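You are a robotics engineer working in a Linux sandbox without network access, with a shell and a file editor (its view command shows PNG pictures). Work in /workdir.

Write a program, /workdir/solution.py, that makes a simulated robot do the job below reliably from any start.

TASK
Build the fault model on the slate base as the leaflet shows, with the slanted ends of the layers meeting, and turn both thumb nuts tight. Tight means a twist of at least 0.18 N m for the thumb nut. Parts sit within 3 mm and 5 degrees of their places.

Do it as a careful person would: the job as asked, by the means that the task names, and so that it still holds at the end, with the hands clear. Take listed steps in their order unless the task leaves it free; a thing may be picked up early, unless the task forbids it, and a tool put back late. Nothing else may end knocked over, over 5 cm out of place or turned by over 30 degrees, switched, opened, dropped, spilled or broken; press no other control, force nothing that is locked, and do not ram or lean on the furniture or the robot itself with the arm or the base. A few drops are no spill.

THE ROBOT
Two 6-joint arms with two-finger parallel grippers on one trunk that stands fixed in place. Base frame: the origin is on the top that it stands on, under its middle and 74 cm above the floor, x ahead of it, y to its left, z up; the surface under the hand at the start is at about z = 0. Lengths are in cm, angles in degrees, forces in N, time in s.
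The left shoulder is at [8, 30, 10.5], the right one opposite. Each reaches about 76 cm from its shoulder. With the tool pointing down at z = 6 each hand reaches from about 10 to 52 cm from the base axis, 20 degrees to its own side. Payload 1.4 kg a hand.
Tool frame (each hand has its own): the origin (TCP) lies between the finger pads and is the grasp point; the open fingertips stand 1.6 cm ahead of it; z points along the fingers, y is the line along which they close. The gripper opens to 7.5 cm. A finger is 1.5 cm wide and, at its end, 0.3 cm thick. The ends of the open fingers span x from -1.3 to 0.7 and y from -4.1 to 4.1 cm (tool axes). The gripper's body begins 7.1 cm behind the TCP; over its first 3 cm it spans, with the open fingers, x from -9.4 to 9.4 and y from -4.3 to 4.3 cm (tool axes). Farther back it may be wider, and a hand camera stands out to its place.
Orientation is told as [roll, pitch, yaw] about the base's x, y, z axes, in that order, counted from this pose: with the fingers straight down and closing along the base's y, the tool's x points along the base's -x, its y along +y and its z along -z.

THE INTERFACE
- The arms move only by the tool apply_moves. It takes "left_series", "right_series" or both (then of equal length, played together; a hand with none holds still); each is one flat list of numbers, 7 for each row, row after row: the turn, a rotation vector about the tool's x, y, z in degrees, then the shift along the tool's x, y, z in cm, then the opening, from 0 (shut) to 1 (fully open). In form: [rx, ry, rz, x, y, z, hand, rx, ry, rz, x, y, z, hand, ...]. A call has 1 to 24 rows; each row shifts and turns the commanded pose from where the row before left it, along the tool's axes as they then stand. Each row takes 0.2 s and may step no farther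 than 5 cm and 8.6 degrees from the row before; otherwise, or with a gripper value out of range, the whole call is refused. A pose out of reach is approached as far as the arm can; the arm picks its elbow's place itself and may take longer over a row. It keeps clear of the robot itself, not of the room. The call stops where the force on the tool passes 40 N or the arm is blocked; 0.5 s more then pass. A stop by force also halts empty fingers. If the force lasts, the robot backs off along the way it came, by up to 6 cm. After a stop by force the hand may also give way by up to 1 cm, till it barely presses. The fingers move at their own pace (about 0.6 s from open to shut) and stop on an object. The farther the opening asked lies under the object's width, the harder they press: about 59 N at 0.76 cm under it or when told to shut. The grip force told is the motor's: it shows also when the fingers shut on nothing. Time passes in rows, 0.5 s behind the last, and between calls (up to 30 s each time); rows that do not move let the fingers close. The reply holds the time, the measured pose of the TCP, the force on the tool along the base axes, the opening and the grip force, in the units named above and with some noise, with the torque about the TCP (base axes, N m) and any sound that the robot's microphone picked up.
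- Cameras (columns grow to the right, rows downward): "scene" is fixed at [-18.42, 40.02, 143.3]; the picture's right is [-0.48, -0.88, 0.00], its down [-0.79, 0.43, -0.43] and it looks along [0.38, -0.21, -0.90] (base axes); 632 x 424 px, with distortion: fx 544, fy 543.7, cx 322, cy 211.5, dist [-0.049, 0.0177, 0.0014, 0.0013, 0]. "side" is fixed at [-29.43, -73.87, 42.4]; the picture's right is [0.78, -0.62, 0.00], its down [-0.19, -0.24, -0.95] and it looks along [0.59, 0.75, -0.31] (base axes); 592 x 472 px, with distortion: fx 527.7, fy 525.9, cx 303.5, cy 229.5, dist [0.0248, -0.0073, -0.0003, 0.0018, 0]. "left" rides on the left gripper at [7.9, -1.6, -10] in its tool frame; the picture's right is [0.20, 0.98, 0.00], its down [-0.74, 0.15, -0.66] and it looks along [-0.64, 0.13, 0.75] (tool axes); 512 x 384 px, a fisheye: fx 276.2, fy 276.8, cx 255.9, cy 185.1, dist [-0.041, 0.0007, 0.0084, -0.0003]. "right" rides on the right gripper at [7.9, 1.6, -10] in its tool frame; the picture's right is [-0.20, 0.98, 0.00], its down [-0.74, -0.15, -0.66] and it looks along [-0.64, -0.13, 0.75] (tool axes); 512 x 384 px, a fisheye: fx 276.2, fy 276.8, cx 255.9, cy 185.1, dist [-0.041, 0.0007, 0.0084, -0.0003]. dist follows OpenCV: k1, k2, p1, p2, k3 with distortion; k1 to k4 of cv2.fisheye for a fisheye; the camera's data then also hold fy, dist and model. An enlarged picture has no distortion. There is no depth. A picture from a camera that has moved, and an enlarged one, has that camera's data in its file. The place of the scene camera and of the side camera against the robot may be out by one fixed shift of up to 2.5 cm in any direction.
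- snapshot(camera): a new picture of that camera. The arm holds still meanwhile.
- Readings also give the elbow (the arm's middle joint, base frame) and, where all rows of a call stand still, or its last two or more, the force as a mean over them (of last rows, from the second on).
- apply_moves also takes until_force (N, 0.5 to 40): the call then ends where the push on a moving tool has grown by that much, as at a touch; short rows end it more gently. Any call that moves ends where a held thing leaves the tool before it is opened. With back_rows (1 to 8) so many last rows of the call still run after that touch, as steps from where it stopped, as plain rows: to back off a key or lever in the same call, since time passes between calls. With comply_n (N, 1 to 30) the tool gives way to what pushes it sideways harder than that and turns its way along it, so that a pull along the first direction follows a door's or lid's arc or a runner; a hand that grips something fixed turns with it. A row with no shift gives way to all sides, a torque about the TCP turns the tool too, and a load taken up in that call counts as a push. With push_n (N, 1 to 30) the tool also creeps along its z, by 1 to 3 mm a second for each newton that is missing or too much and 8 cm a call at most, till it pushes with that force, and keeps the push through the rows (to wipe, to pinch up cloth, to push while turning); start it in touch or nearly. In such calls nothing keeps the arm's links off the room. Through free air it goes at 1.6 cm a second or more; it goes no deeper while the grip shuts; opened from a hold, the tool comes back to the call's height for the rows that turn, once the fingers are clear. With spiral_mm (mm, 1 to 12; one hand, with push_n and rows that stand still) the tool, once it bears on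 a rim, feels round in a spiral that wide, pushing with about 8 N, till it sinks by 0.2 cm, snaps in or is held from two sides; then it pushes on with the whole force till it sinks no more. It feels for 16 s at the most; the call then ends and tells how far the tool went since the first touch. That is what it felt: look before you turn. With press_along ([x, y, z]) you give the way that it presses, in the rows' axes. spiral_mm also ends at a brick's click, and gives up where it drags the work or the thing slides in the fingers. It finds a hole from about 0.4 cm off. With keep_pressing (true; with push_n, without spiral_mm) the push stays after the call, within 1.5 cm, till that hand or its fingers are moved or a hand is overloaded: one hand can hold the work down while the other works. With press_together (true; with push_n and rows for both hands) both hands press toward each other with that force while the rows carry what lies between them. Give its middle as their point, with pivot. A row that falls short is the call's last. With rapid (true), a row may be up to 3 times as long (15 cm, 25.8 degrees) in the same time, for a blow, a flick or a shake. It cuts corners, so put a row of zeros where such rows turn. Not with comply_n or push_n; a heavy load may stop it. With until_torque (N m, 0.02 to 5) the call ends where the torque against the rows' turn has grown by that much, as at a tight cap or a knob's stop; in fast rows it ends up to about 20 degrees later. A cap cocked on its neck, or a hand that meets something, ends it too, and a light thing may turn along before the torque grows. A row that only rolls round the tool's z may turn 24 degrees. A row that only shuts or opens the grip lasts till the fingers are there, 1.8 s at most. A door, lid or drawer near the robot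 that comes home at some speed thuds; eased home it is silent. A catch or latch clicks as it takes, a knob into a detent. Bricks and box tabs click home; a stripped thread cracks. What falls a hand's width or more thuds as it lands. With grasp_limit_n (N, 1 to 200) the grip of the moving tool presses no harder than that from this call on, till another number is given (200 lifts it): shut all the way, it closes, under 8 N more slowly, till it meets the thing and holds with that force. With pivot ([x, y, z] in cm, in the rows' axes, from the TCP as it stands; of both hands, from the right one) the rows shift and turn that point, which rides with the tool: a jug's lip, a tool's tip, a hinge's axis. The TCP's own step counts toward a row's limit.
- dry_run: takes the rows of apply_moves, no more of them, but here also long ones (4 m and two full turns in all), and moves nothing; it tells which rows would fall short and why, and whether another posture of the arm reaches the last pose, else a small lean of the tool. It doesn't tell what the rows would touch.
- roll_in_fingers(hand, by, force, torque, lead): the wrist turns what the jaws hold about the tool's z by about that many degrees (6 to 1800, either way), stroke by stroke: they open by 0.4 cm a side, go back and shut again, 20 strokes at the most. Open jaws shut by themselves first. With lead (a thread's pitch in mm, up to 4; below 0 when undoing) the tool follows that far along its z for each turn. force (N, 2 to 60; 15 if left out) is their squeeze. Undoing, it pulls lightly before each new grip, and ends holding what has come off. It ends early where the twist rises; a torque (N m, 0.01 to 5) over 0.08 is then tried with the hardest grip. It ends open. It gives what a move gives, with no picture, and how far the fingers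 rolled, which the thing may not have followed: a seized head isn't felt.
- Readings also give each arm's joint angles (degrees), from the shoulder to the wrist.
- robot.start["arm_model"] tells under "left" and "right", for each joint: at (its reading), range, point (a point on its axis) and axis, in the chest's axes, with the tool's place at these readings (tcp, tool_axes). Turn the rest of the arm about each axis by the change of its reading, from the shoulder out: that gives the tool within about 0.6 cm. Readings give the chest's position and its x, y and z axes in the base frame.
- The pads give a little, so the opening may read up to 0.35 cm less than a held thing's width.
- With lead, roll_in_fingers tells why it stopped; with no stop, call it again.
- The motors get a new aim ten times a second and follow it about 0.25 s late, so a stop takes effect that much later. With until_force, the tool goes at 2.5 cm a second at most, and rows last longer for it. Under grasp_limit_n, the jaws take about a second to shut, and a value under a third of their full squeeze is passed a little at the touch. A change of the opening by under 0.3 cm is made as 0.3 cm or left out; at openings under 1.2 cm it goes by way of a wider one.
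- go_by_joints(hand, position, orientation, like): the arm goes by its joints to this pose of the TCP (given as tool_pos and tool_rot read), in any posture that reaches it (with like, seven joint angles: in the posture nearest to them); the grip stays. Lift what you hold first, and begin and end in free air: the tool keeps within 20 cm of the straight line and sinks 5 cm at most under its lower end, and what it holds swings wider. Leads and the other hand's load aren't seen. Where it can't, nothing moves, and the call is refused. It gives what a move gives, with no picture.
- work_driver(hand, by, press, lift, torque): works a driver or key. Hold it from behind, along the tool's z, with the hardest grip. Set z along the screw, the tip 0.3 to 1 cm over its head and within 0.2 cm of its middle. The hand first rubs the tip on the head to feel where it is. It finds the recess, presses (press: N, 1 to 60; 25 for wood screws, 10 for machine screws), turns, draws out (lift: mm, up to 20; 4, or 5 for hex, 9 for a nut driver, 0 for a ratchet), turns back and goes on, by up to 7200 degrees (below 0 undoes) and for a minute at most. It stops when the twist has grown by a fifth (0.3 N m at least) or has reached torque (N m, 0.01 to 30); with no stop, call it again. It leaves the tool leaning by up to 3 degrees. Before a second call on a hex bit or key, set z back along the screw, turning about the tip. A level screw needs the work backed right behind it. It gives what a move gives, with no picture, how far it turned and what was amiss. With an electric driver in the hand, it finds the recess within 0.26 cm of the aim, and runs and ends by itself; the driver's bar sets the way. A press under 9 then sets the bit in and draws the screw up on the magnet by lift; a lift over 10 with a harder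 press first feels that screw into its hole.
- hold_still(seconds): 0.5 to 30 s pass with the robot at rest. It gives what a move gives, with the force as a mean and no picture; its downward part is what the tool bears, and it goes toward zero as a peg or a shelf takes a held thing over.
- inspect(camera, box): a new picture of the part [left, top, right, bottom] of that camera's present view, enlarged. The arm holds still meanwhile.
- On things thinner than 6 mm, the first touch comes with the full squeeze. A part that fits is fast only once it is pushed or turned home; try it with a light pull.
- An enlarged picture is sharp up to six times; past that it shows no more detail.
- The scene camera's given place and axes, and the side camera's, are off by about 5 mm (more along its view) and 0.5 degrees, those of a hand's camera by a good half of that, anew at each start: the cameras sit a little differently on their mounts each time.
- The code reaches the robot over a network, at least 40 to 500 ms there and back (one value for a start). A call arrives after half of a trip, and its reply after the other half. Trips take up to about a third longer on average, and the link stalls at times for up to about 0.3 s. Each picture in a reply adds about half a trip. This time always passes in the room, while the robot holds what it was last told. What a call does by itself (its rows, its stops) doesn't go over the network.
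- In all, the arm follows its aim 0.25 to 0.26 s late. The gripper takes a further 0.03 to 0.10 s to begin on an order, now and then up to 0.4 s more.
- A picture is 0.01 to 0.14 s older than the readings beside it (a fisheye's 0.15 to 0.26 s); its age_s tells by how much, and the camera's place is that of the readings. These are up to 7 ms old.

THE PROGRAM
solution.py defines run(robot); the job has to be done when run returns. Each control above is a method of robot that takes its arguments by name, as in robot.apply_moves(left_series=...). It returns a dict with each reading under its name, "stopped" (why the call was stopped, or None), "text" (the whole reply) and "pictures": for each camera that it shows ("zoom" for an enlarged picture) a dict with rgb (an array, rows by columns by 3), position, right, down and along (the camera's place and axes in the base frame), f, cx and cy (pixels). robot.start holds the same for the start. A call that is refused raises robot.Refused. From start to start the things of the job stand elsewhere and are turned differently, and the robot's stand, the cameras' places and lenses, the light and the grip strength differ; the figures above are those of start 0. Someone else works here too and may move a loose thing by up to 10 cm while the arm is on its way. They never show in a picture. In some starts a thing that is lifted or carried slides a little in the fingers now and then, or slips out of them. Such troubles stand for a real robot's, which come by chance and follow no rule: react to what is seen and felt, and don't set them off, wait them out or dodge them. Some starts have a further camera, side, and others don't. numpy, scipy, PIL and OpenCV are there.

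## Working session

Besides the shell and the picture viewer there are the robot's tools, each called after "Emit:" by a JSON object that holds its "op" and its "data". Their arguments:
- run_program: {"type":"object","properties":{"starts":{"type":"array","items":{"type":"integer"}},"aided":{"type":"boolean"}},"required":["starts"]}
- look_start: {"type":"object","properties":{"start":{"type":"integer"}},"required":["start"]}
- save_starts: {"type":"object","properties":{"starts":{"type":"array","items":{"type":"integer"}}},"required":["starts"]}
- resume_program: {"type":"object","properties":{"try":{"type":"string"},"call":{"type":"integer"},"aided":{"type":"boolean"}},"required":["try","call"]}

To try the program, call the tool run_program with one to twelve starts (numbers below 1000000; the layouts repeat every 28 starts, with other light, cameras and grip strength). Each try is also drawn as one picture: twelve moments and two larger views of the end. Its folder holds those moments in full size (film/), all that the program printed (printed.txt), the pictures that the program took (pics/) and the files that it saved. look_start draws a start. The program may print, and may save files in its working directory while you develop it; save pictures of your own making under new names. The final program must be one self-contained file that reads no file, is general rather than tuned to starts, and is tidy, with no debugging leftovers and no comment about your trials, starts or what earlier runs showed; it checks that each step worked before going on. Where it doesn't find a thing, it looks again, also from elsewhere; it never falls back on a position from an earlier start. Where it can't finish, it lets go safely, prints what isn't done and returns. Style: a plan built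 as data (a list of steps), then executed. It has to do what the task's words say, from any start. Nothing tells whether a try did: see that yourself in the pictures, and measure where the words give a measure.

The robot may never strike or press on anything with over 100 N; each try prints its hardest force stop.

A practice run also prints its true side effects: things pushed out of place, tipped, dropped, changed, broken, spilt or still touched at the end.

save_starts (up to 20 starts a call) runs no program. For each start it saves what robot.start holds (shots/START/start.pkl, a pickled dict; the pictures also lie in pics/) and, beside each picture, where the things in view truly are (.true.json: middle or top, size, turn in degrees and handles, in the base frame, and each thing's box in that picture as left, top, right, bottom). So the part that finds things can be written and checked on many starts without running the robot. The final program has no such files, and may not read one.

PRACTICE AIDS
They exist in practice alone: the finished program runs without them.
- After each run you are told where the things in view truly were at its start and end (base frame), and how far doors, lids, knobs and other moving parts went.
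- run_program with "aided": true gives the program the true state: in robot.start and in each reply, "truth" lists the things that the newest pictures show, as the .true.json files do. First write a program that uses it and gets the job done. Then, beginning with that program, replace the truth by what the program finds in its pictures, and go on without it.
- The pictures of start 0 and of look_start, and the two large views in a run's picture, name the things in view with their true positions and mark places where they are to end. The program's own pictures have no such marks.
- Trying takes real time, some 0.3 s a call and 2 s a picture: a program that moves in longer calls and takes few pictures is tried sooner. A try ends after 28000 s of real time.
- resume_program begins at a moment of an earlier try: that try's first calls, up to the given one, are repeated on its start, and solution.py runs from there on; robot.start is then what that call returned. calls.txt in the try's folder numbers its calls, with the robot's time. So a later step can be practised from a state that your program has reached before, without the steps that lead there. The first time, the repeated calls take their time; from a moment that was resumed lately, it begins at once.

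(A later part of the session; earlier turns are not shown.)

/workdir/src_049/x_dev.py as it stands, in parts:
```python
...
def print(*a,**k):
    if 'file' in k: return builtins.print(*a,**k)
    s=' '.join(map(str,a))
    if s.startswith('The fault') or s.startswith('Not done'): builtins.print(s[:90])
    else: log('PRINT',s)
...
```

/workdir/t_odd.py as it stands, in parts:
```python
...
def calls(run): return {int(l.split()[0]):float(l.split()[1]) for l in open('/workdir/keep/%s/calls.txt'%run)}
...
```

Emit:
{"op": "run_program", "data": {"starts": [279,287,260,261,262,263,264,265,266,267,268,269]}}

```text
start 279: the program ran to its end; ended at 1977 s after 1059 calls; force stops 0; side effects: none; picture: runs/049_start279/film.png
truly, at the start (base frame, cm): slate base middle [34.9, 22.4, 6.7], turned -93.0 degrees; pink layer middle [34.9, 47.9, 1.2], turned -105.0 degrees; red layer middle [15.1, -11.4, 0.8], turned 149.0 degrees; black layer middle [58.8, 57.5, 0.7], turned 147.0 degrees; blue layer middle [24.6, 0.4, 0.8], turned -93.0 degrees; cream layer middle [8.0, 54.5, 1.0], turned 137.0 degrees; green layer middle [15.5, -0.6, 0.7], turned 89.0 degrees; red layer middle [32.1, 2.4, 0.8], turned -105.0 degrees; black layer middle [17.4, 33.4, 0.7], turned -137.0 degrees; blue layer middle [45.0, -7.0, 0.8], turned -175.0 degrees; cream layer middle [19.5, 17.4, 1.0], turned 133.0 degrees; yellow layer middle [30.6, -18.9, 1.2], turned -37.0 degrees; green layer middle [46.8, 30.0, 0.7], turned 83.0 degrees; thumb nut middle [44.6, 12.8, 0.7], turned 146.0 degrees; thumb nut middle [38.7, 1.0, 0.7], turned -25.0 degrees; leaflet middle [61.8, 23.1, 13.3], turned -91.0 degrees
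truly, at the end (base frame, cm): slate base middle [34.9, 22.4, 6.7], turned -93.0 degrees; pink layer middle [35.1, 26.5, 3.4], turned -93.0 degrees; red layer middle [35.2, 27.1, 5.4], turned -93.0 degrees; black layer middle [35.1, 27.5, 6.8], turned -93.0 degrees; blue layer middle [35.2, 27.7, 8.3], turned -94.0 degrees; cream layer middle [35.2, 28.0, 10.1], turned -93.0 degrees; green layer middle [35.2, 28.6, 11.7], turned -93.0 degrees; red layer middle [34.5, 16.2, 3.0], turned -93.0 degrees; black layer middle [34.5, 16.5, 4.4], turned -93.0 degrees; blue layer middle [34.6, 17.0, 5.9], turned -94.0 degrees; cream layer middle [34.6, 17.5, 7.7], turned -93.0 degrees; yellow layer middle [34.6, 18.0, 9.9], turned -93.0 degrees; green layer middle [34.6, 18.2, 11.7], turned -93.0 degrees; thumb nut middle [35.2, 27.6, 13.1], turned -160.0 degrees; thumb nut middle [34.6, 17.2, 13.1], turned -22.0 degrees; binding bar middle [21.4, -91.7, 4.7], turned -93.0 degrees
Trouble with the step to put the left red layer on its rods: the left arm was stopped: stopped in row 15 (left hand): the held thing left the tool; the commanded pose is now the measured one
The left red layer has left the fingers.
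Trouble with the step to put the left cream layer on its rods: the left cream layer is not as it seemed
The fault model is built and both thumb nuts are tight.

start 287: the program ran to its end; ended at 1463 s after 854 calls; force stops 0; side effects: none; picture: runs/049_start287/film.png
truly, at the start (base frame, cm): slate base middle [36.9, -13.8, 6.7], turned -82.0 degrees; pink layer middle [44.4, 10.5, 1.2], turned 16.0 degrees; red layer middle [45.4, -55.2, 0.8], turned -154.0 degrees; black layer middle [52.7, 25.7, 0.7], turned -140.0 degrees; blue layer middle [35.3, -43.3, 0.8], turned -59.0 degrees; cream layer middle [12.6, 8.5, 1.0], turned 20.0 degrees; green layer middle [22.6, -35.7, 0.7], turned 69.0 degrees; red layer middle [47.3, -39.3, 0.8], turned 130.0 degrees; black layer middle [28.4, 34.4, 0.7], turned 9.0 degrees; blue layer middle [22.0, -48.3, 0.8], turned 0.0 degrees; cream layer middle [31.0, 7.5, 1.0], turned 66.0 degrees; yellow layer middle [21.5, -15.7, 1.2], turned 175.0 degrees; green layer middle [20.6, -4.4, 0.7], turned 0.0 degrees; thumb nut middle [10.1, -9.3, 0.7], turned -27.0 degrees; thumb nut middle [50.7, -14.9, 0.7], turned -175.0 degrees; leaflet middle [64.8, -14.5, 13.3], turned -87.0 degrees
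truly, at the end (base frame, cm): slate base middle [36.9, -13.8, 6.7], turned -82.0 degrees; pink layer middle [36.3, -9.7, 3.4], turned -82.0 degrees; red layer middle [36.3, -9.1, 5.4], turned -81.0 degrees; black layer middle [36.2, -8.8, 6.8], turned -82.0 degrees; blue layer middle [36.1, -8.5, 8.3], turned -82.0 degrees; cream layer middle [36.1, -8.1, 10.1], turned -82.0 degrees; green layer middle [36.1, -7.7, 11.7], turned -82.0 degrees; red layer middle [37.8, -19.8, 3.0], turned -82.0 degrees; black layer middle [37.7, -19.6, 4.4], turned -82.0 degrees; blue layer middle [37.6, -19.3, 5.9], turned -81.0 degrees; cream layer middle [37.5, -18.7, 7.7], turned -82.0 degrees; yellow layer middle [37.6, -18.1, 9.9], turned -82.0 degrees; green layer middle [37.5, -18.0, 11.7], turned -82.0 degrees; thumb nut middle [36.2, -8.7, 13.1], turned 10.0 degrees; thumb nut middle [37.6, -19.0, 13.1], turned -167.0 degrees; slotted block middle [28.5, 75.4, 0.8], turned -84.0 degrees
The fault model is built and both thumb nuts are tight.

start 260: the program ran to its end; ended at 1989 s after 972 calls; force stops 0; side effects: none; picture: runs/049_start260/film.png
truly, at the start (base frame, cm): slate base middle [36.8, 20.1, 6.7], turned -97.0 degrees; pink layer middle [31.6, 52.8, 1.2], turned -113.0 degrees; red layer middle [30.3, -22.5, 0.8], turned 120.0 degrees; black layer middle [53.5, 56.3, 0.7], turned -124.0 degrees; blue layer middle [59.3, -17.7, 0.8], turned 133.0 degrees; cream layer middle [14.2, 49.3, 1.0], turned -13.0 degrees; green layer middle [9.6, -6.8, 0.7], turned 164.0 degrees; red layer middle [33.5, -4.1, 0.8], turned -82.0 degrees; black layer middle [16.8, 59.5, 0.7], turned -12.0 degrees; blue layer middle [15.4, 3.1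, 0.8], turned 24.0 degrees; cream layer middle [20.6, 30.4, 1.0], turned -162.0 degrees; yellow layer middle [44.0, -4.0, 1.2], turned -98.0 degrees; green layer middle [41.3, 43.7, 0.7], turned 82.0 degrees; thumb nut middle [23.0, 15.3, 0.7], turned -77.0 degrees; thumb nut middle [30.3, 39.5, 0.7], turned 125.0 degrees; leaflet middle [63.7, 21.6, 13.3], turned -95.0 degrees
truly, at the end (base frame, cm): slate base middle [36.8, 20.1, 6.7], turned -98.0 degrees; pink layer middle [37.3, 24.1, 3.4], turned -97.0 degrees; red layer middle [37.4, 24.7, 5.4], turned -97.0 degrees; black layer middle [37.5, 25.1, 6.8], turned -97.0 degrees; blue layer middle [37.4, 25.4, 8.3], turned -98.0 degrees; cream layer middle [37.5, 25.8, 10.1], turned -97.0 degrees; green layer middle [37.5, 26.2, 11.7], turned -98.0 degrees; red layer middle [35.9, 14.0, 3.0], turned -97.0 degrees; black layer middle [36.0, 14.3, 4.4], turned -97.0 degrees; blue layer middle [36.0, 14.8, 5.9], turned -97.0 degrees; cream layer middle [36.1, 15.2, 7.7], turned -97.0 degrees; yellow layer middle [36.2, 15.7, 9.9], turned -98.0 degrees; green layer middle [36.2, 16.1, 11.7], turned -98.0 degrees; thumb nut middle [37.4, 25.2, 13.1], turned -12.0 degrees; thumb nut middle [36.1, 14.9, 13.1], turned 120.0 degrees
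Trouble with the step to put the left red layer on its rods: the left arm was stopped: stopped in row 4 (left hand): the held thing left the tool; the commanded pose is now the measured one
The left red layer has left the fingers.
Trouble with the step to put the left black layer on its rods: the left black layer is not as it seemed
Trouble with the step to put the left black layer on its rods: the left black layer is not as it seemed
Trouble with the step to put the left black layer on its rods: the left arm was stopped: stopped in row 4 (left hand): the held thing left the tool; the commanded pose is now the measured one
The left black layer has left the fingers.
The fault model is built and both thumb nuts are tight.

start 261: the program ran to its end; ended at 1620 s after 966 calls; force stops 0; side effects: none; picture: runs/049_start261/film.png
truly, at the start (base frame, cm): slate base middle [39.4, 17.9, 6.7], turned -100.0 degrees; pink layer middle [18.4, 28.7, 1.2], turned -46.0 degrees; red layer middle [19.6, -24.6, 0.8], turned -24.0 degrees; black layer middle [49.8, 65.9, 0.7], turned -26.0 degrees; blue layer middle [13.4, -7.4, 0.8], turned 92.0 degrees; cream layer middle [11.8, 53.6, 1.0], turned -87.0 degrees; green layer middle [29.3, -3.6, 0.7], turned 153.0 degrees; red layer middle [10.4, 13.5, 0.8], turned 138.0 degrees; black layer middle [50.4, 46.9, 0.7], turned 77.0 degrees; blue layer middle [40.5, -14.0, 0.8], turned -46.0 degrees; cream layer middle [26.3, 48.3, 1.0], turned -40.0 degrees; yellow layer middle [57.7, -14.1, 1.2], turned -141.0 degrees; green layer middle [42.0, 49.5, 0.7], turned -111.0 degrees; thumb nut middle [41.3, -1.5, 0.7], turned -23.0 degrees; thumb nut middle [28.3, 16.2, 0.7], turned 20.0 degrees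; leaflet middle [61.4, 16.8, 13.3], turned -101.0 degrees
truly, at the end (base frame, cm): slate base middle [39.4, 17.9, 6.7], turned -100.0 degrees; pink layer middle [40.2, 21.9, 3.4], turned -100.0 degrees; red layer middle [40.2, 22.5, 5.4], turned -100.0 degrees; black layer middle [40.3, 22.8, 6.8], turned -101.0 degrees; blue layer middle [40.3, 23.1, 8.3], turned -100.0 degrees; cream layer middle [40.4, 23.5, 10.1], turned -100.0 degrees; green layer middle [40.5, 24.0, 11.7], turned -101.0 degrees; red layer middle [38.3, 11.8, 3.0], turned -100.0 degrees; black layer middle [38.4, 12.1, 4.4], turned -101.0 degrees; blue layer middle [38.5, 12.6, 5.9], turned -100.0 degrees; cream layer middle [38.5, 13.0, 7.7], turned -100.0 degrees; yellow layer middle [38.6, 13.6, 9.9], turned -101.0 degrees; green layer middle [38.7, 13.8, 11.7], turned -100.0 degrees; thumb nut middle [38.5, 12.8, 13.1], turned 18.0 degrees; thumb nut middle [40.3, 23.0, 13.1], turned 42.0 degrees; post nut middle [12.7, -91.2, 5.9], turned -96.0 degrees
Trouble with the step to put the left red layer on its rods: the left red layer is not as it seemed
Trouble with the step to put the left red layer on its rods: the left red layer is not as it seemed
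The fault model is built and both thumb nuts are tight.

start 262: the program ran to its end; ended at 1400 s after 852 calls; force stops 0; side effects: none; picture: runs/049_start262/film.png
truly, at the start (base frame, cm): slate base middle [33.2, -19.2, 6.7], turned -87.0 degrees; pink layer middle [52.8, 12.7, 1.2], turned 71.0 degrees; red layer middle [26.1, -52.3, 0.8], turned 166.0 degrees; black layer middle [50.8, 29.9, 0.7], turned 38.0 degrees; blue layer middle [42.0, -42.5, 0.8], turned -13.0 degrees; cream layer middle [33.6, 7.3, 1.0], turned 23.0 degrees; green layer middle [53.8, -51.7, 0.7], turned 4.0 degrees; red layer middle [20.0, -32.9, 0.8], turned 46.0 degrees; black layer middle [32.0, 22.1, 0.7], turned -68.0 degrees; blue layer middle [17.2, -43.8, 0.8], turned -165.0 degrees; cream layer middle [16.5, 3.3, 1.0], turned 65.0 degrees; yellow layer middle [21.2, -13.8, 1.2], turned 89.0 degrees; green layer middle [44.4, 3.3, 0.7], turned -86.0 degrees; thumb nut middle [46.9, -32.3, 0.7], turned 85.0 degrees; thumb nut middle [48.3, -21.4, 0.7], turned 146.0 degrees; leaflet middle [64.7, -17.7, 13.3], turned -93.0 degrees
truly, at the end (base frame, cm): slate base middle [33.2, -19.2, 6.7], turned -87.0 degrees; pink layer middle [32.9, -15.1, 3.4], turned -86.0 degrees; red layer middle [32.9, -14.4, 5.4], turned -87.0 degrees; black layer middle [32.9, -14.2, 6.8], turned -87.0 degrees; blue layer middle [32.8, -13.8, 8.3], turned -87.0 degrees; cream layer middle [32.9, -13.4, 10.1], turned -87.0 degrees; green layer middle [32.8, -12.9, 11.7], turned -87.0 degrees; red layer middle [33.6, -25.3, 3.0], turned -87.0 degrees; blue layer middle [33.5, -24.6, 5.9], turned -87.0 degrees; cream layer middle [33.5, -24.0, 7.7], turned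 -87.0 degrees; yellow layer middle [33.4, -23.5, 9.9], turned -87.0 degrees; green layer middle [33.4, -23.3, 11.7], turned -87.0 degrees; thumb nut middle [32.9, -14.0, 13.1], turned 112.0 degrees; thumb nut middle [33.5, -24.3, 13.1], turned 138.0 degrees; plaster spine middle [33.7, 61.7, 3.0], turned -88.0 degrees; plaster spine middle [33.6, 65.0, 3.0], turned -88.0 degrees
Trouble with the step to put the left cream layer on its rods: the left cream layer is not as it seemed
The fault model is built and both thumb nuts are tight.

start 263: the program ran to its end; ended at 1617 s after 1006 calls; force stops 0; side effects: none; picture: runs/049_start263/film.png
truly, at the start (base frame, cm): slate base middle [36.3, 3.2, 6.7], turned -87.0 degrees; pink layer middle [36.1, 30.0, 1.2], turned -89.0 degrees; red layer middle [32.1, -31.1, 0.8], turned 102.0 degrees; black layer middle [35.4, 44.2, 0.7], turned -69.0 degrees; blue layer middle [20.1, -34.7, 0.8], turned 116.0 degrees; cream layer middle [17.8, 37.3, 1.0], turned 133.0 degrees; green layer middle [50.9, -36.6, 0.7], turned 136.0 degrees; red layer middle [17.0, -0.7, 0.8], turned -154.0 degrees; black layer middle [16.4, 18.6, 0.7], turned -94.0 degrees; blue layer middle [34.6, -18.6, 0.8], turned 4.0 degrees; cream layer middle [27.3, 24.3, 1.0], turned -79.0 degrees; yellow layer middle [50.7, -20.3, 1.2], turned -107.0 degrees; green layer middle [44.4, 27.2, 0.7], turned -99.0 degrees; thumb nut middle [7.0, -11.0, 0.7], turned -124.0 degrees; thumb nut middle [25.7, 6.6, 0.7], turned -25.0 degrees; leaflet middle [59.9, 10.4, 13.3], turned -87.0 degrees
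truly, at the end (base frame, cm): slate base middle [36.3, 3.2, 6.7], turned -87.0 degrees; pink layer middle [36.1, 7.3, 3.4], turned -87.0 degrees; red layer middle [36.1, 7.9, 5.4], turned -88.0 degrees; black layer middle [36.0, 8.2, 6.8], turned -88.0 degrees; blue layer middle [36.1, 8.5, 8.3], turned -87.0 degrees; cream layer middle [36.0, 8.9, 10.1], turned -88.0 degrees; green layer middle [36.0, 9.4, 11.7], turned -88.0 degrees; red layer middle [36.6, -2.9, 3.0], turned -88.0 degrees; black layer middle [36.5, -2.7, 4.4], turned -87.0 degrees; blue layer middle [36.6, -2.3, 5.9], turned -88.0 degrees; cream layer middle [36.4, -1.8, 7.7], turned -87.0 degrees; yellow layer middle [36.5, -1.2, 9.9], turned -87.0 degrees; green layer middle [36.5, -1.0, 11.7], turned -87.0 degrees; thumb nut middle [36.5, -2.0, 13.1], turned -131.0 degrees; thumb nut middle [36.0, 8.3, 13.1], turned -4.0 degrees; plaster spine middle [34.3, 83.5, 3.0], turned -89.0 degrees
Trouble with the step to put the left pink layer on its rods: the left pink layer lies badly in the fingers
The left pink layer has left the fingers.
Trouble with the step to put the left blue layer on its rods: something is in the way of the left hand
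Trouble with the step to put the left cream layer on its rods: the left cream layer is not as it seemed
Trouble with the step to put the left cream layer on its rods: the left cream layer is not as it seemed
Trouble with the step to put the right black layer on its rods: the left arm was stopped: stopped in row 4 (left hand): the held thing left the tool; the commanded pose is now the measured one
The right black layer has left the fingers.
The fault model is built and both thumb nuts are tight.

start 264: the program ran to its end; ended at 1386 s after 941 calls; force stops 0; side effects: none; picture: runs/049_start264/film.png
truly, at the start (base frame, cm): slate base middle [38.9, 6.8, 6.7], turned -89.0 degrees; pink layer middle [36.3, 33.6, 1.2], turned -85.0 degrees; red layer middle [24.4, -39.0, 0.8], turned 41.0 degrees; black layer middle [60.0, 43.9, 0.7], turned -56.0 degrees; blue layer middle [34.4, -25.6, 0.8], turned -91.0 degrees; cream layer middle [18.7, 43.0, 1.0], turned -42.0 degrees; green layer middle [27.3, -11.8, 0.7], turned 178.0 degrees; red layer middle [24.3, 12.9, 0.8], turned 102.0 degrees; black layer middle [46.3, 43.5, 0.7], turned 111.0 degrees; blue layer middle [13.1, -11.6, 0.8], turned 129.0 degrees; cream layer middle [25.0, 27.2, 1.0], turned -69.0 degrees; yellow layer middle [53.1, -17.9, 1.2], turned 161.0 degrees; green layer middle [7.4, 13.3, 0.7], turned 46.0 degrees; thumb nut middle [42.7, 29.8, 0.7], turned 20.0 degrees; thumb nut middle [27.1, -1.5, 0.7], turned 87.0 degrees; leaflet middle [64.5, 12.3, 13.3], turned -83.0 degrees
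truly, at the end (base frame, cm): slate base middle [38.9, 6.8, 6.7], turned -89.0 degrees; pink layer middle [38.8, 10.9, 3.4], turned -90.0 degrees; red layer middle [38.9, 11.4, 5.4], turned -89.0 degrees; black layer middle [38.8, 11.8, 6.8], turned -89.0 degrees; blue layer middle [38.7, 12.1, 8.3], turned -89.0 degrees; cream layer middle [38.7, 12.5, 10.1], turned -89.0 degrees; green layer middle [38.7, 13.0, 11.7], turned -90.0 degrees; red layer middle [39.0, 0.7, 3.0], turned -90.0 degrees; black layer middle [38.9, 0.9, 4.4], turned -89.0 degrees; blue layer middle [39.0, 1.3, 5.9], turned -90.0 degrees; cream layer middle [38.9, 1.8, 7.7], turned -90.0 degrees; yellow layer middle [39.0, 2.4, 9.9], turned -89.0 degrees; green layer middle [38.9, 2.6, 11.7], turned -89.0 degrees; thumb nut middle [38.8, 12.0, 13.1], turned -3.0 degrees; thumb nut middle [38.9, 1.6, 13.1], turned 129.0 degrees; plaster spine middle [26.0, 86.6, 3.0], turned -84.0 degrees
Trouble with the step to put the left red layer on its rods: something is in the way of the left hand
The fault model is built and both thumb nuts are tight.

start 265: the program ran to its end; ended at 1515 s after 956 calls; force stops 0; side effects: none; picture: runs/049_start265/film.png
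truly, at the start (base frame, cm): slate base middle [37.5, -0.8, 6.7], turned -84.0 degrees; pink layer middle [24.2, 21.0, 1.2], turned -67.0 degrees; red layer middle [23.2, -43.2, 0.8], turned -112.0 degrees; black layer middle [47.3, 42.6, 0.7], turned 7.0 degrees; blue layer middle [19.8, -10.1, 0.8], turned 51.0 degrees; cream layer middle [17.9, 40.3, 1.0], turned -140.0 degrees; green layer middle [39.3, -41.4, 0.7], turned 90.0 degrees; red layer middle [36.0, -23.6, 0.8], turned 62.0 degrees; black layer middle [36.1, 46.3, 0.7], turned 89.0 degrees; blue layer middle [53.0, -36.5, 0.8], turned 75.0 degrees; cream layer middle [42.3, 18.8, 1.0], turned 18.0 degrees; yellow layer middle [49.2, -20.9, 1.2], turned -87.0 degrees; green layer middle [49.3, 29.1, 0.7], turned 175.0 degrees; thumb nut middle [20.3, 8.6, 0.7], turned -5.0 degrees; thumb nut middle [25.9, 4.7, 0.7], turned 43.0 degrees; leaflet middle [64.2, -1.0, 13.3], turned -86.0 degrees
truly, at the end (base frame, cm): slate base middle [37.5, -0.8, 6.7], turned -84.0 degrees; pink layer middle [37.0, 3.3, 3.4], turned -83.0 degrees; red layer middle [37.0, 3.8, 5.4], turned -84.0 degrees; black layer middle [37.0, 4.2, 6.8], turned -83.0 degrees; blue layer middle [37.0, 4.6, 8.3], turned -84.0 degrees; cream layer middle [36.9, 4.9, 10.1], turned -84.0 degrees; green layer middle [36.9, 5.4, 11.7], turned -82.0 degrees; red layer middle [38.0, -6.8, 3.0], turned -84.0 degrees; black layer middle [38.1, -6.5, 4.4], turned -84.0 degrees; blue layer middle [38.0, -6.2, 5.9], turned -84.0 degrees; cream layer middle [38.0, -5.7, 7.7], turned -84.0 degrees; yellow layer middle [37.9, -5.2, 9.9], turned -84.0 degrees; green layer middle [37.8, -4.9, 11.7], turned -84.0 degrees; thumb nut middle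 [36.9, 4.4, 13.1], turned 2.0 degrees; thumb nut middle [38.0, -6.0, 13.1], turned 48.0 degrees; plaster spine middle [27.6, 78.3, 3.0], turned -84.0 degrees
The fault model is built and both thumb nuts are tight.

start 266: the program ran to its end; ended at 1675 s after 1080 calls; force stops 0; side effects: none; picture: runs/049_start266/film.png
truly, at the start (base frame, cm): slate base middle [39.6, 7.1, 6.7], turned -78.0 degrees; pink layer middle [51.1, 51.7, 1.2], turned -48.0 degrees; red layer middle [33.1, -28.2, 0.8], turned -113.0 degrees; black layer middle [27.2, 53.1, 0.7], turned -171.0 degrees; blue layer middle [16.2, -27.1, 0.8], turned -110.0 degrees; cream layer middle [14.7, 47.6, 1.0], turned -62.0 degrees; green layer middle [16.3, -8.0, 0.7], turned 157.0 degrees; red layer middle [43.6, -19.5, 0.8], turned 46.0 degrees; black layer middle [28.3, 41.3, 0.7], turned 140.0 degrees; blue layer middle [49.0, -38.9, 0.8], turned -53.0 degrees; cream layer middle [19.4, 29.5, 1.0], turned 13.0 degrees; yellow layer middle [57.9, -21.5, 1.2], turned 131.0 degrees; green layer middle [38.0, 29.3, 0.7], turned 28.0 degrees; thumb nut middle [16.2, 14.4, 0.7], turned 85.0 degrees; thumb nut middle [20.2, -0.1, 0.7], turned -10.0 degrees; leaflet middle [61.9, 16.0, 13.3], turned -80.0 degrees
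truly, at the end (base frame, cm): slate base middle [39.6, 7.1, 6.7], turned -78.0 degrees; pink layer middle [38.7, 11.1, 3.4], turned -79.0 degrees; red layer middle [38.7, 11.6, 5.4], turned -78.0 degrees; black layer middle [38.6, 12.0, 6.8], turned -79.0 degrees; blue layer middle [38.5, 12.3, 8.3], turned -79.0 degrees; cream layer middle [38.4, 12.7, 10.1], turned -79.0 degrees; green layer middle [38.4, 13.1, 11.7], turned -79.0 degrees; red layer middle [40.9, 1.1, 3.0], turned -78.0 degrees; black layer middle [40.8, 1.5, 4.4], turned -78.0 degrees; blue layer middle [40.8, 1.7, 5.9], turned -78.0 degrees; cream layer middle [40.6, 2.2, 7.7], turned -78.0 degrees; yellow layer middle [40.5, 2.8, 9.9], turned -78.0 degrees; green layer middle [40.4, 3.0, 11.7], turned -77.0 degrees; thumb nut middle [38.6, 12.2, 13.1], turned 74.0 degrees; thumb nut middle [40.7, 2.0, 13.1], turned 41.0 degrees; plaster spine middle [29.8, 84.8, 3.0], turned -86.0 degrees
Trouble with the step to put the right black layer on its rods: the left arm was stopped: stopped in row 4 (left hand): the held thing left the tool; the commanded pose is now the measured one
The right black layer has left the fingers.
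Trouble with the step to put the right blue layer on its rods: something is in the way of the right hand
Trouble with the step to put the right cream layer on its rods: the left arm was stopped: stopped in row 4 (left hand): the held thing left the tool; the commanded pose is now the measured one
The right cream layer has left the fingers.
Trouble with the step to put the right cream layer on its rods: something is in the way of the right hand
Trouble with the step to put the right green layer on its rods: the left arm was stopped: stopped in row 21 (left hand): the held thing left the tool; the commanded pose is now the measured one
The right green layer has left the fingers.
The fault model is built and both thumb nuts are tight.

start 267: the program ran to its end; ended at 1555 s after 967 calls; force stops 0; side effects: none; picture: runs/049_start267/film.png
truly, at the start (base frame, cm): slate base middle [34.9, 5.8, 6.7], turned -86.0 degrees; pink layer middle [18.3, 8.2, 1.2], turned -106.0 degrees; red layer middle [23.6, -34.9, 0.8], turned 62.0 degrees; black layer middle [36.2, 56.3, 0.7], turned 41.0 degrees; blue layer middle [15.8, -19.6, 0.8], turned -74.0 degrees; cream layer middle [43.7, 26.5, 1.0], turned 169.0 degrees; green layer middle [46.0, -31.2, 0.7], turned 10.0 degrees; red layer middle [35.6, -14.4, 0.8], turned 178.0 degrees; black layer middle [7.4, 10.8, 0.7], turned 176.0 degrees; blue layer middle [35.7, -23.3, 0.8], turned -2.0 degrees; cream layer middle [33.0, 30.4, 1.0], turned 86.0 degrees; yellow layer middle [53.2, -19.5, 1.2], turned -14.0 degrees; green layer middle [24.3, 44.8, 0.7], turned -103.0 degrees; thumb nut middle [26.3, 27.2, 0.7], turned 23.0 degrees; thumb nut middle [15.5, -3.9, 0.7], turned 95.0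 degrees; leaflet middle [62.3, 8.8, 13.3], turned -89.0 degrees
truly, at the end (base frame, cm): slate base middle [34.9, 5.8, 6.7], turned -86.0 degrees; pink layer middle [34.7, 9.9, 3.4], turned -86.0 degrees; red layer middle [34.7, 10.4, 5.4], turned -86.0 degrees; black layer middle [34.7, 10.8, 6.8], turned -87.0 degrees; blue layer middle [34.6, 11.1, 8.3], turned -86.0 degrees; cream layer middle [34.5, 11.6, 10.1], turned -87.0 degrees; green layer middle [34.6, 12.0, 11.7], turned -87.0 degrees; red layer middle [35.3, -0.3, 3.0], turned -86.0 degrees; black layer middle [35.3, 0.0, 4.4], turned -87.0 degrees; blue layer middle [35.2, 0.3, 5.9], turned -87.0 degrees; cream layer middle [35.3, 0.8, 7.7], turned -86.0 degrees; yellow layer middle [35.1, 1.3, 9.9], turned -86.0 degrees; green layer middle [35.1, 1.7, 11.7], turned -84.0 degrees; thumb nut middle [34.6, 11.0, 13.1], turned -10.0 degrees; thumb nut middle [35.3, 0.6, 13.1], turned 154.0 degrees; plaster spine middle [28.5, 85.3, 3.0], turned -86.0 degrees
Trouble with the step to put the left red layer on its rods: the right arm was stopped: stopped in row 21 (right hand): the held thing left the tool; the commanded pose is now the measured one
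The left red layer has left the fingers.
Trouble with the step to put the left green layer on its rods: the left arm was stopped: stopped in row 4 (left hand): the held thing left the tool; the commanded pose is now the measured one
The left green layer has left the fingers.
Trouble with the step to put the right blue layer on its rods: the right arm was stopped: stopped in row 4 (right hand): the held thing left the tool; the commanded pose is now the measured one
The right blue layer has left the fingers.
The fault model is built and both thumb nuts are tight.

start 268: the program ran to its end; ended at 1502 s after 919 calls; force stops 0; side effects: none; picture: runs/049_start268/film.png
truly, at the start (base frame, cm): slate base middle [36.2, 15.3, 6.7], turned -90.0 degrees; pink layer middle [18.8, 45.3, 1.2], turned 103.0 degrees; red layer middle [28.8, -10.4, 0.8], turned 166.0 degrees; black layer middle [53.8, 54.2, 0.7], turned 154.0 degrees; blue layer middle [14.4, 3.4, 0.8], turned -94.0 degrees; cream layer middle [28.3, 52.6, 1.0], turned -104.0 degrees; green layer middle [27.4, -26.9, 0.7], turned -59.0 degrees; red layer middle [6.3, -14.0, 0.8], turned -95.0 degrees; black layer middle [35.9, 49.6, 0.7], turned 91.0 degrees; blue layer middle [42.2, -9.5, 0.8], turned 159.0 degrees; cream layer middle [29.7, 37.5, 1.0], turned -179.0 degrees; yellow layer middle [47.6, -31.3, 1.2], turned -89.0 degrees; green layer middle [52.7, 39.3, 0.7], turned 179.0 degrees; thumb nut middle [23.3, 22.4, 0.7], turned -156.0 degrees; thumb nut middle [14.0, 19.7, 0.7], turned -17.0 degrees; plaster spine middle [38.8, 92.3, 3.0], turned -94.0 degrees
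truly, at the end (base frame, cm): slate base middle [36.1, 15.3, 6.7], turned -90.0 degrees; pink layer middle [36.2, 19.4, 3.4], turned -91.0 degrees; red layer middle [36.1, 20.0, 5.4], turned -91.0 degrees; black layer middle [36.1, 20.4, 6.8], turned -91.0 degrees; blue layer middle [36.2, 20.7, 8.3], turned -91.0 degrees; cream layer middle [36.2, 21.0, 10.1], turned -90.0 degrees; green layer middle [36.2, 21.4, 11.7], turned -90.0 degrees; red layer middle [36.1, 9.2, 3.0], turned -91.0 degrees; black layer middle [36.0, 9.4, 4.4], turned -91.0 degrees; blue layer middle [36.1, 9.8, 5.9], turned -90.0 degrees; cream layer middle [36.1, 10.3, 7.7], turned -90.0 degrees; yellow layer middle [36.1, 10.8, 9.9], turned -90.0 degrees; green layer middle [36.2, 11.1, 11.7], turned -90.0 degrees; thumb nut middle [36.1, 10.1, 13.1], turned -86.0 degrees; thumb nut middle [36.2, 20.5, 13.1], turned 29.0 degrees
The fault model is built and both thumb nuts are tight.

start 269: the program ran to its end; ended at 1645 s after 1085 calls; force stops 0; side effects: none; picture: runs/049_start269/film.png
truly, at the start (base frame, cm): slate base middle [33.0, 14.9, 6.7], turned -97.0 degrees; pink layer middle [32.6, 41.4, 1.2], turned -107.0 degrees; red layer middle [16.7, -1.6, 0.8], turned 71.0 degrees; black layer middle [48.9, 58.7, 0.7], turned -16.0 degrees; blue layer middle [17.4, 24.1, 0.8], turned 76.0 degrees; cream layer middle [21.6, 41.3, 1.0], turned -170.0 degrees; green layer middle [32.5, -19.7, 0.7], turned 138.0 degrees; red layer middle [29.0, -6.5, 0.8], turned 108.0 degrees; black layer middle [26.2, 64.2, 0.7], turned -169.0 degrees; blue layer middle [19.3, -20.0, 0.8], turned -105.0 degrees; cream layer middle [54.5, 49.4, 1.0], turned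 177.0 degrees; yellow layer middle [44.7, 9.3, 1.2], turned 89.0 degrees; green layer middle [42.7, 42.0, 0.7], turned -93.0 degrees; thumb nut middle [48.1, 30.2, 0.7], turned -137.0 degrees; thumb nut middle [39.5, -7.1, 0.7], turned 105.0 degrees; plaster spine middle [39.3, 94.8, 3.0], turned -95.0 degrees
truly, at the end (base frame, cm): slate base middle [32.9, 14.9, 6.7], turned -97.0 degrees; pink layer middle [33.4, 18.9, 3.4], turned -98.0 degrees; red layer middle [33.6, 19.6, 5.4], turned -98.0 degrees; black layer middle [33.6, 19.8, 6.8], turned -98.0 degrees; blue layer middle [33.6, 20.3, 8.3], turned -98.0 degrees; cream layer middle [33.7, 20.6, 10.1], turned -97.0 degrees; green layer middle [33.7, 21.1, 11.7], turned -97.0 degrees; red layer middle [32.1, 8.8, 3.0], turned -97.0 degrees; black layer middle [32.2, 9.1, 4.4], turned -96.0 degrees; blue layer middle [32.2, 9.5, 5.9], turned -97.0 degrees; cream layer middle [32.3, 9.9, 7.7], turned -97.0 degrees; yellow layer middle [32.3, 10.5, 9.9], turned -98.0 degrees; green layer middle [32.5, 10.8, 11.7], turned -97.0 degrees; thumb nut middle [33.6, 20.1, 13.1], turned -138.0 degrees; thumb nut middle [32.3, 9.8, 13.1], turned 141.0 degrees
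Trouble with the step to put the left blue layer on its rods: the left arm was stopped: out of reach
Trouble with the step to put the left blue layer on its rods: the left arm was stopped: stopped in row 6 (left hand): the held thing left the tool; the commanded pose is now the measured one
The left blue layer has left the fingers.
Trouble with the step to put the right yellow layer on its rods: the right yellow layer lies badly in the fingers
Trouble with the step to put the right yellow layer on its rods: the right arm was stopped: stopped in row 7 (right hand): the held thing left the tool; the commanded pose is now the measured one
The right yellow layer has left the fingers.
The fault model is built and both thumb nuts are tight.
```

View /workdir/runs/049_start262/film.png

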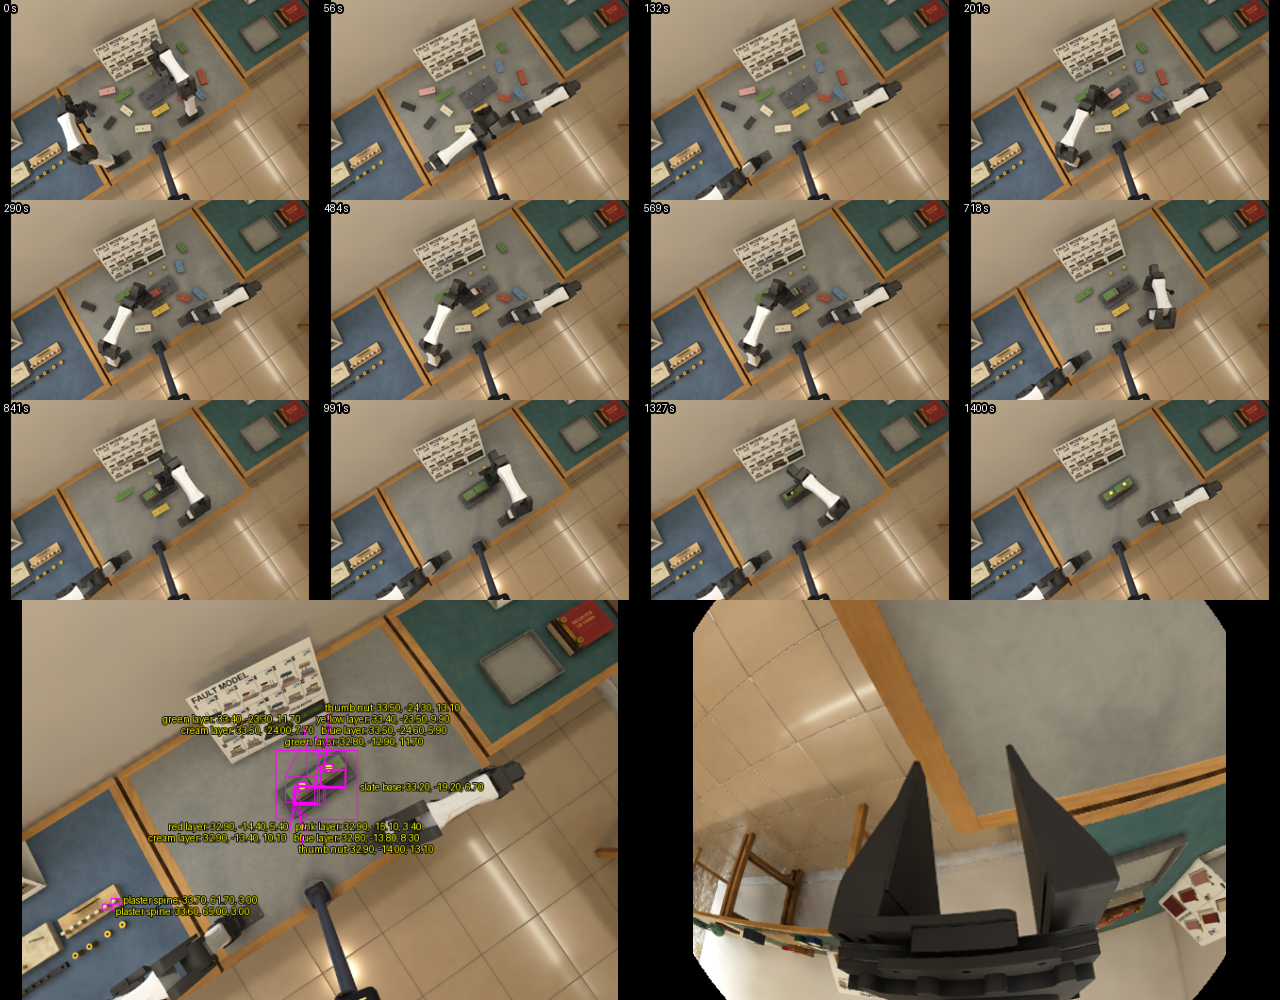

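```bash
cd /workdir; cat pic_of.py; head -c 1500 runs/049_start264/calls.txt; echo; for r in 260 266 267; do echo == $r; grep -n "left the tool" runs/049_start$r/calls.txt | cut -c1-260; done
```

```text
"""pic_of.py RUN A B: the pictures taken by calls A..B."""
import sys,os
run,a,b=sys.argv[1],int(sys.argv[2]),int(sys.argv[3])
calls=[l.split() for l in open('/workdir/runs/%s/calls.txt'%run)]
calls=[c for c in calls if c[3] in('snapshot','inspect')]
pics=sorted((f for f in os.listdir('/workdir/runs/%s/pics'%run) if f.endswith('png') and not f.startswith('000')),key=lambda f:int(f.split('_')[0]))
assert len(pics)==len(calls),(len(pics),len(calls))
print(*['/workdir/runs/%s/pics/%s'%(run,p) for c,p in zip(calls,pics) if a<=int(c[0])<=b])
1 1.6 s apply_moves
2 3.2 s apply_moves
3 4.0 s go_by_joints
4 9.6 s apply_moves
5 10.4 s apply_moves
6 11.2 s go_by_joints
7 16.8 s apply_moves
8 16.9 s snapshot
9 17.3 s inspect
10 18.8 s inspect
11 19.1 s inspect
12 20.3 s inspect
13 21.6 s inspect
14 24.0 s inspect
15 26.2 s inspect
16 28.3 s inspect
17 30.5 s inspect
18 32.4 s inspect
19 34.8 s inspect
20 36.8 s inspect
21 38.5 s inspect
22 40.2 s inspect
23 40.9 s inspect
24 41.3 s inspect
25 47.5 s apply_moves
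26 48.6 s hold_still
27 48.6 s snapshot
28 50.8 s apply_moves
29 51.8 s hold_still
30 51.9 s snapshot
31 53.7 s apply_moves
32 54.8 s hold_still
33 54.8 s snapshot
34 56.2 s apply_moves
35 57.3 s hold_still
36 57.4 s snapshot
37 60.2 s apply_moves
38 61.3 s hold_still
39 61.4 s snapshot
40 62.5 s apply_moves
41 63.5 s hold_still
42 63.6 s snapshot
43 65.3 s apply_moves
44 66.4 s hold_still
45 66.5 s snapshot
46 71.5 s apply_moves
47 77.9 s apply_moves
48 80.9 s apply_moves
49 82.0 s hold_still
50 82.1 s snapshot
51 88.4 s apply_moves
52 89.6 s apply_moves
53 90.7 s hold_still
54 90.8 s snapshot
55 92.5 s apply_moves
56 93.6 s hold_still
57 93.7 s snapshot
58 96.2 s apply_moves
59 97.3 s hold_still
60 97.4 s snapshot
61 99.3 s apply_moves
62 100.4 s hold_still
63 100.5 s snapshot
64 101.8 s apply_moves
65 102.9 s hold_still
66 103.0 s snapshot
67 104.9 s apply_moves
68 106.0 s hold_still
69 106.1 s snapshot
70 110.2 s apply_moves
71 111.3 s hold_still
72 111.4 s snapshot
73 115.2 s apply_moves
74 116.3 s hold_stil
== 260
== 266
== 267
```

```bash
cd /workdir && cat > rec.py <<'E'
import sys
for run in sys.argv[1:]:
    c=[l.split() for l in open('/workdir/runs/%s/calls.txt'%run)]
    print(run,[(int(c[k][0]),float(c[k][1])) for k in range(1,len(c)-1) if c[k][3]=='hold_still' and c[k+1][3]!='snapshot'])
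E
python3 rec.py 049_start{279,260,261,263,264,266,267,269}; cat mont.py
```

```text
049_start279 [(171, 301.5), (447, 821.1)]
049_start260 [(164, 312.2), (221, 440.2), (228, 454.7), (263, 520.2)]
049_start261 [(169, 281.7), (177, 297.1)]
049_start263 [(93, 135.8), (269, 406.4), (313, 477.6), (321, 494.6), (505, 768.6)]
049_start264 [(164, 250.6)]
049_start266 [(462, 656.5), (559, 796.7), (629, 897.6), (680, 983.5), (767, 1112.6)]
049_start267 [(128, 190.9), (358, 534.6), (521, 791.8)]
049_start269 [(244, 349.8), (342, 418.1), (774, 1068.8), (781, 1085.8)]
import sys
from PIL import Image
def mont(files,out,cols=2,scale=1.0):
    ims=[Image.open(f).convert('RGB') for f in files]
    ims=[i.resize((int(i.width*scale),int(i.height*scale)),Image.LANCZOS) for i in ims]
    w=max(i.width for i in ims);h=max(i.height for i in ims)
    rows=(len(ims)+cols-1)//cols
    M=Image.new('RGB',(w*cols,h*rows))
    for k,i in enumerate(ims): M.paste(i,((k%cols)*w,(k//cols)*h))
    M.save(out)
if __name__=='__main__':
    mont(sys.argv[4:],sys.argv[1],int(sys.argv[2]),float(sys.argv[3]))
```

```bash
cd /workdir && sed -n 150,172p runs/049_start264/calls.txt | tr '\n' ';'; echo; sed -n 258,275p runs/049_start263/calls.txt | tr '\n' ';'; echo; sed -n 549,565p runs/049_start266/calls.txt | tr '\n' ';'; echo;  sed -n 670,686p runs/049_start266/calls.txt | tr '\n' ';'; echo
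last(){ python3 pic_of.py $1 $(($2-14)) $2 | tr ' ' '\n' | grep -v zoom | tail -1; }; nxt(){ python3 pic_of.py $1 $2 $(($2+25)) | tr ' ' '\n' | grep -v "zoom\|scene" | head -1; }
python3 mont.py /tmp/m.png 4 0.9 $(last 049_start264 164) $(last 049_start263 269) $(last 049_start266 559) $(last 049_start266 680) $(nxt 049_start264 164) $(nxt 049_start263 269) $(nxt 049_start266 559) $(nxt 049_start266 680)
```

```text
150 227.8 s apply_moves;151 228.8 s apply_moves;152 230.2 s apply_moves;153 233.2 s apply_moves;154 234.2 s apply_moves;155 240.3 s apply_moves;156 243.1 s apply_moves;157 244.2 s hold_still;158 244.3 s snapshot;159 245.6 s apply_moves;160 246.6 s apply_moves;161 247.4 s apply_moves;162 248.2 s apply_moves;163 249.0 s apply_moves;164 250.6 s hold_still;165 252.1 s apply_moves;166 258.1 s apply_moves;167 262.4 s apply_moves;168 262.4 s snapshot;169 262.8 s snapshot;170 269.1 s apply_moves;171 272.1 s apply_moves;172 273.2 s hold_still;
258 396.3 s apply_moves;259 397.3 s hold_still;260 397.4 s snapshot;261 398.9 s apply_moves;262 400.3 s apply_moves;263 401.1 s apply_moves;264 401.8 s apply_moves;265 402.6 s apply_moves;266 403.3 s apply_moves;267 404.1 s apply_moves;268 404.9 s apply_moves;269 406.4 s hold_still;270 407.8 s apply_moves;271 416.6 s apply_moves;272 419.8 s apply_moves;273 419.8 s snapshot;274 420.1 s snapshot;275 426.7 s apply_moves;
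549 787.9 s apply_moves;550 788.9 s hold_still;551 789.0 s snapshot;552 791.1 s apply_moves;553 792.2 s hold_still;554 792.3 s snapshot;555 792.4 s snapshot;556 793.6 s apply_moves;557 794.4 s apply_moves;558 795.2 s apply_moves;559 796.7 s hold_still;560 798.1 s apply_moves;561 803.9 s apply_moves;562 804.9 s apply_moves;563 805.0 s snapshot;564 806.2 s hold_still;565 806.3 s snapshot;
670 966.4 s go_by_joints;671 973.0 s apply_moves;672 976.2 s apply_moves;673 977.3 s hold_still;674 977.3 s snapshot;675 978.6 s apply_moves;676 979.6 s apply_moves;677 980.3 s apply_moves;678 981.2 s apply_moves;679 982.0 s apply_moves;680 983.5 s hold_still;681 984.9 s apply_moves;682 993.8 s apply_moves;683 996.9 s apply_moves;684 997.0 s snapshot;685 997.3 s snapshot;686 1004.3 s apply_moves;
```

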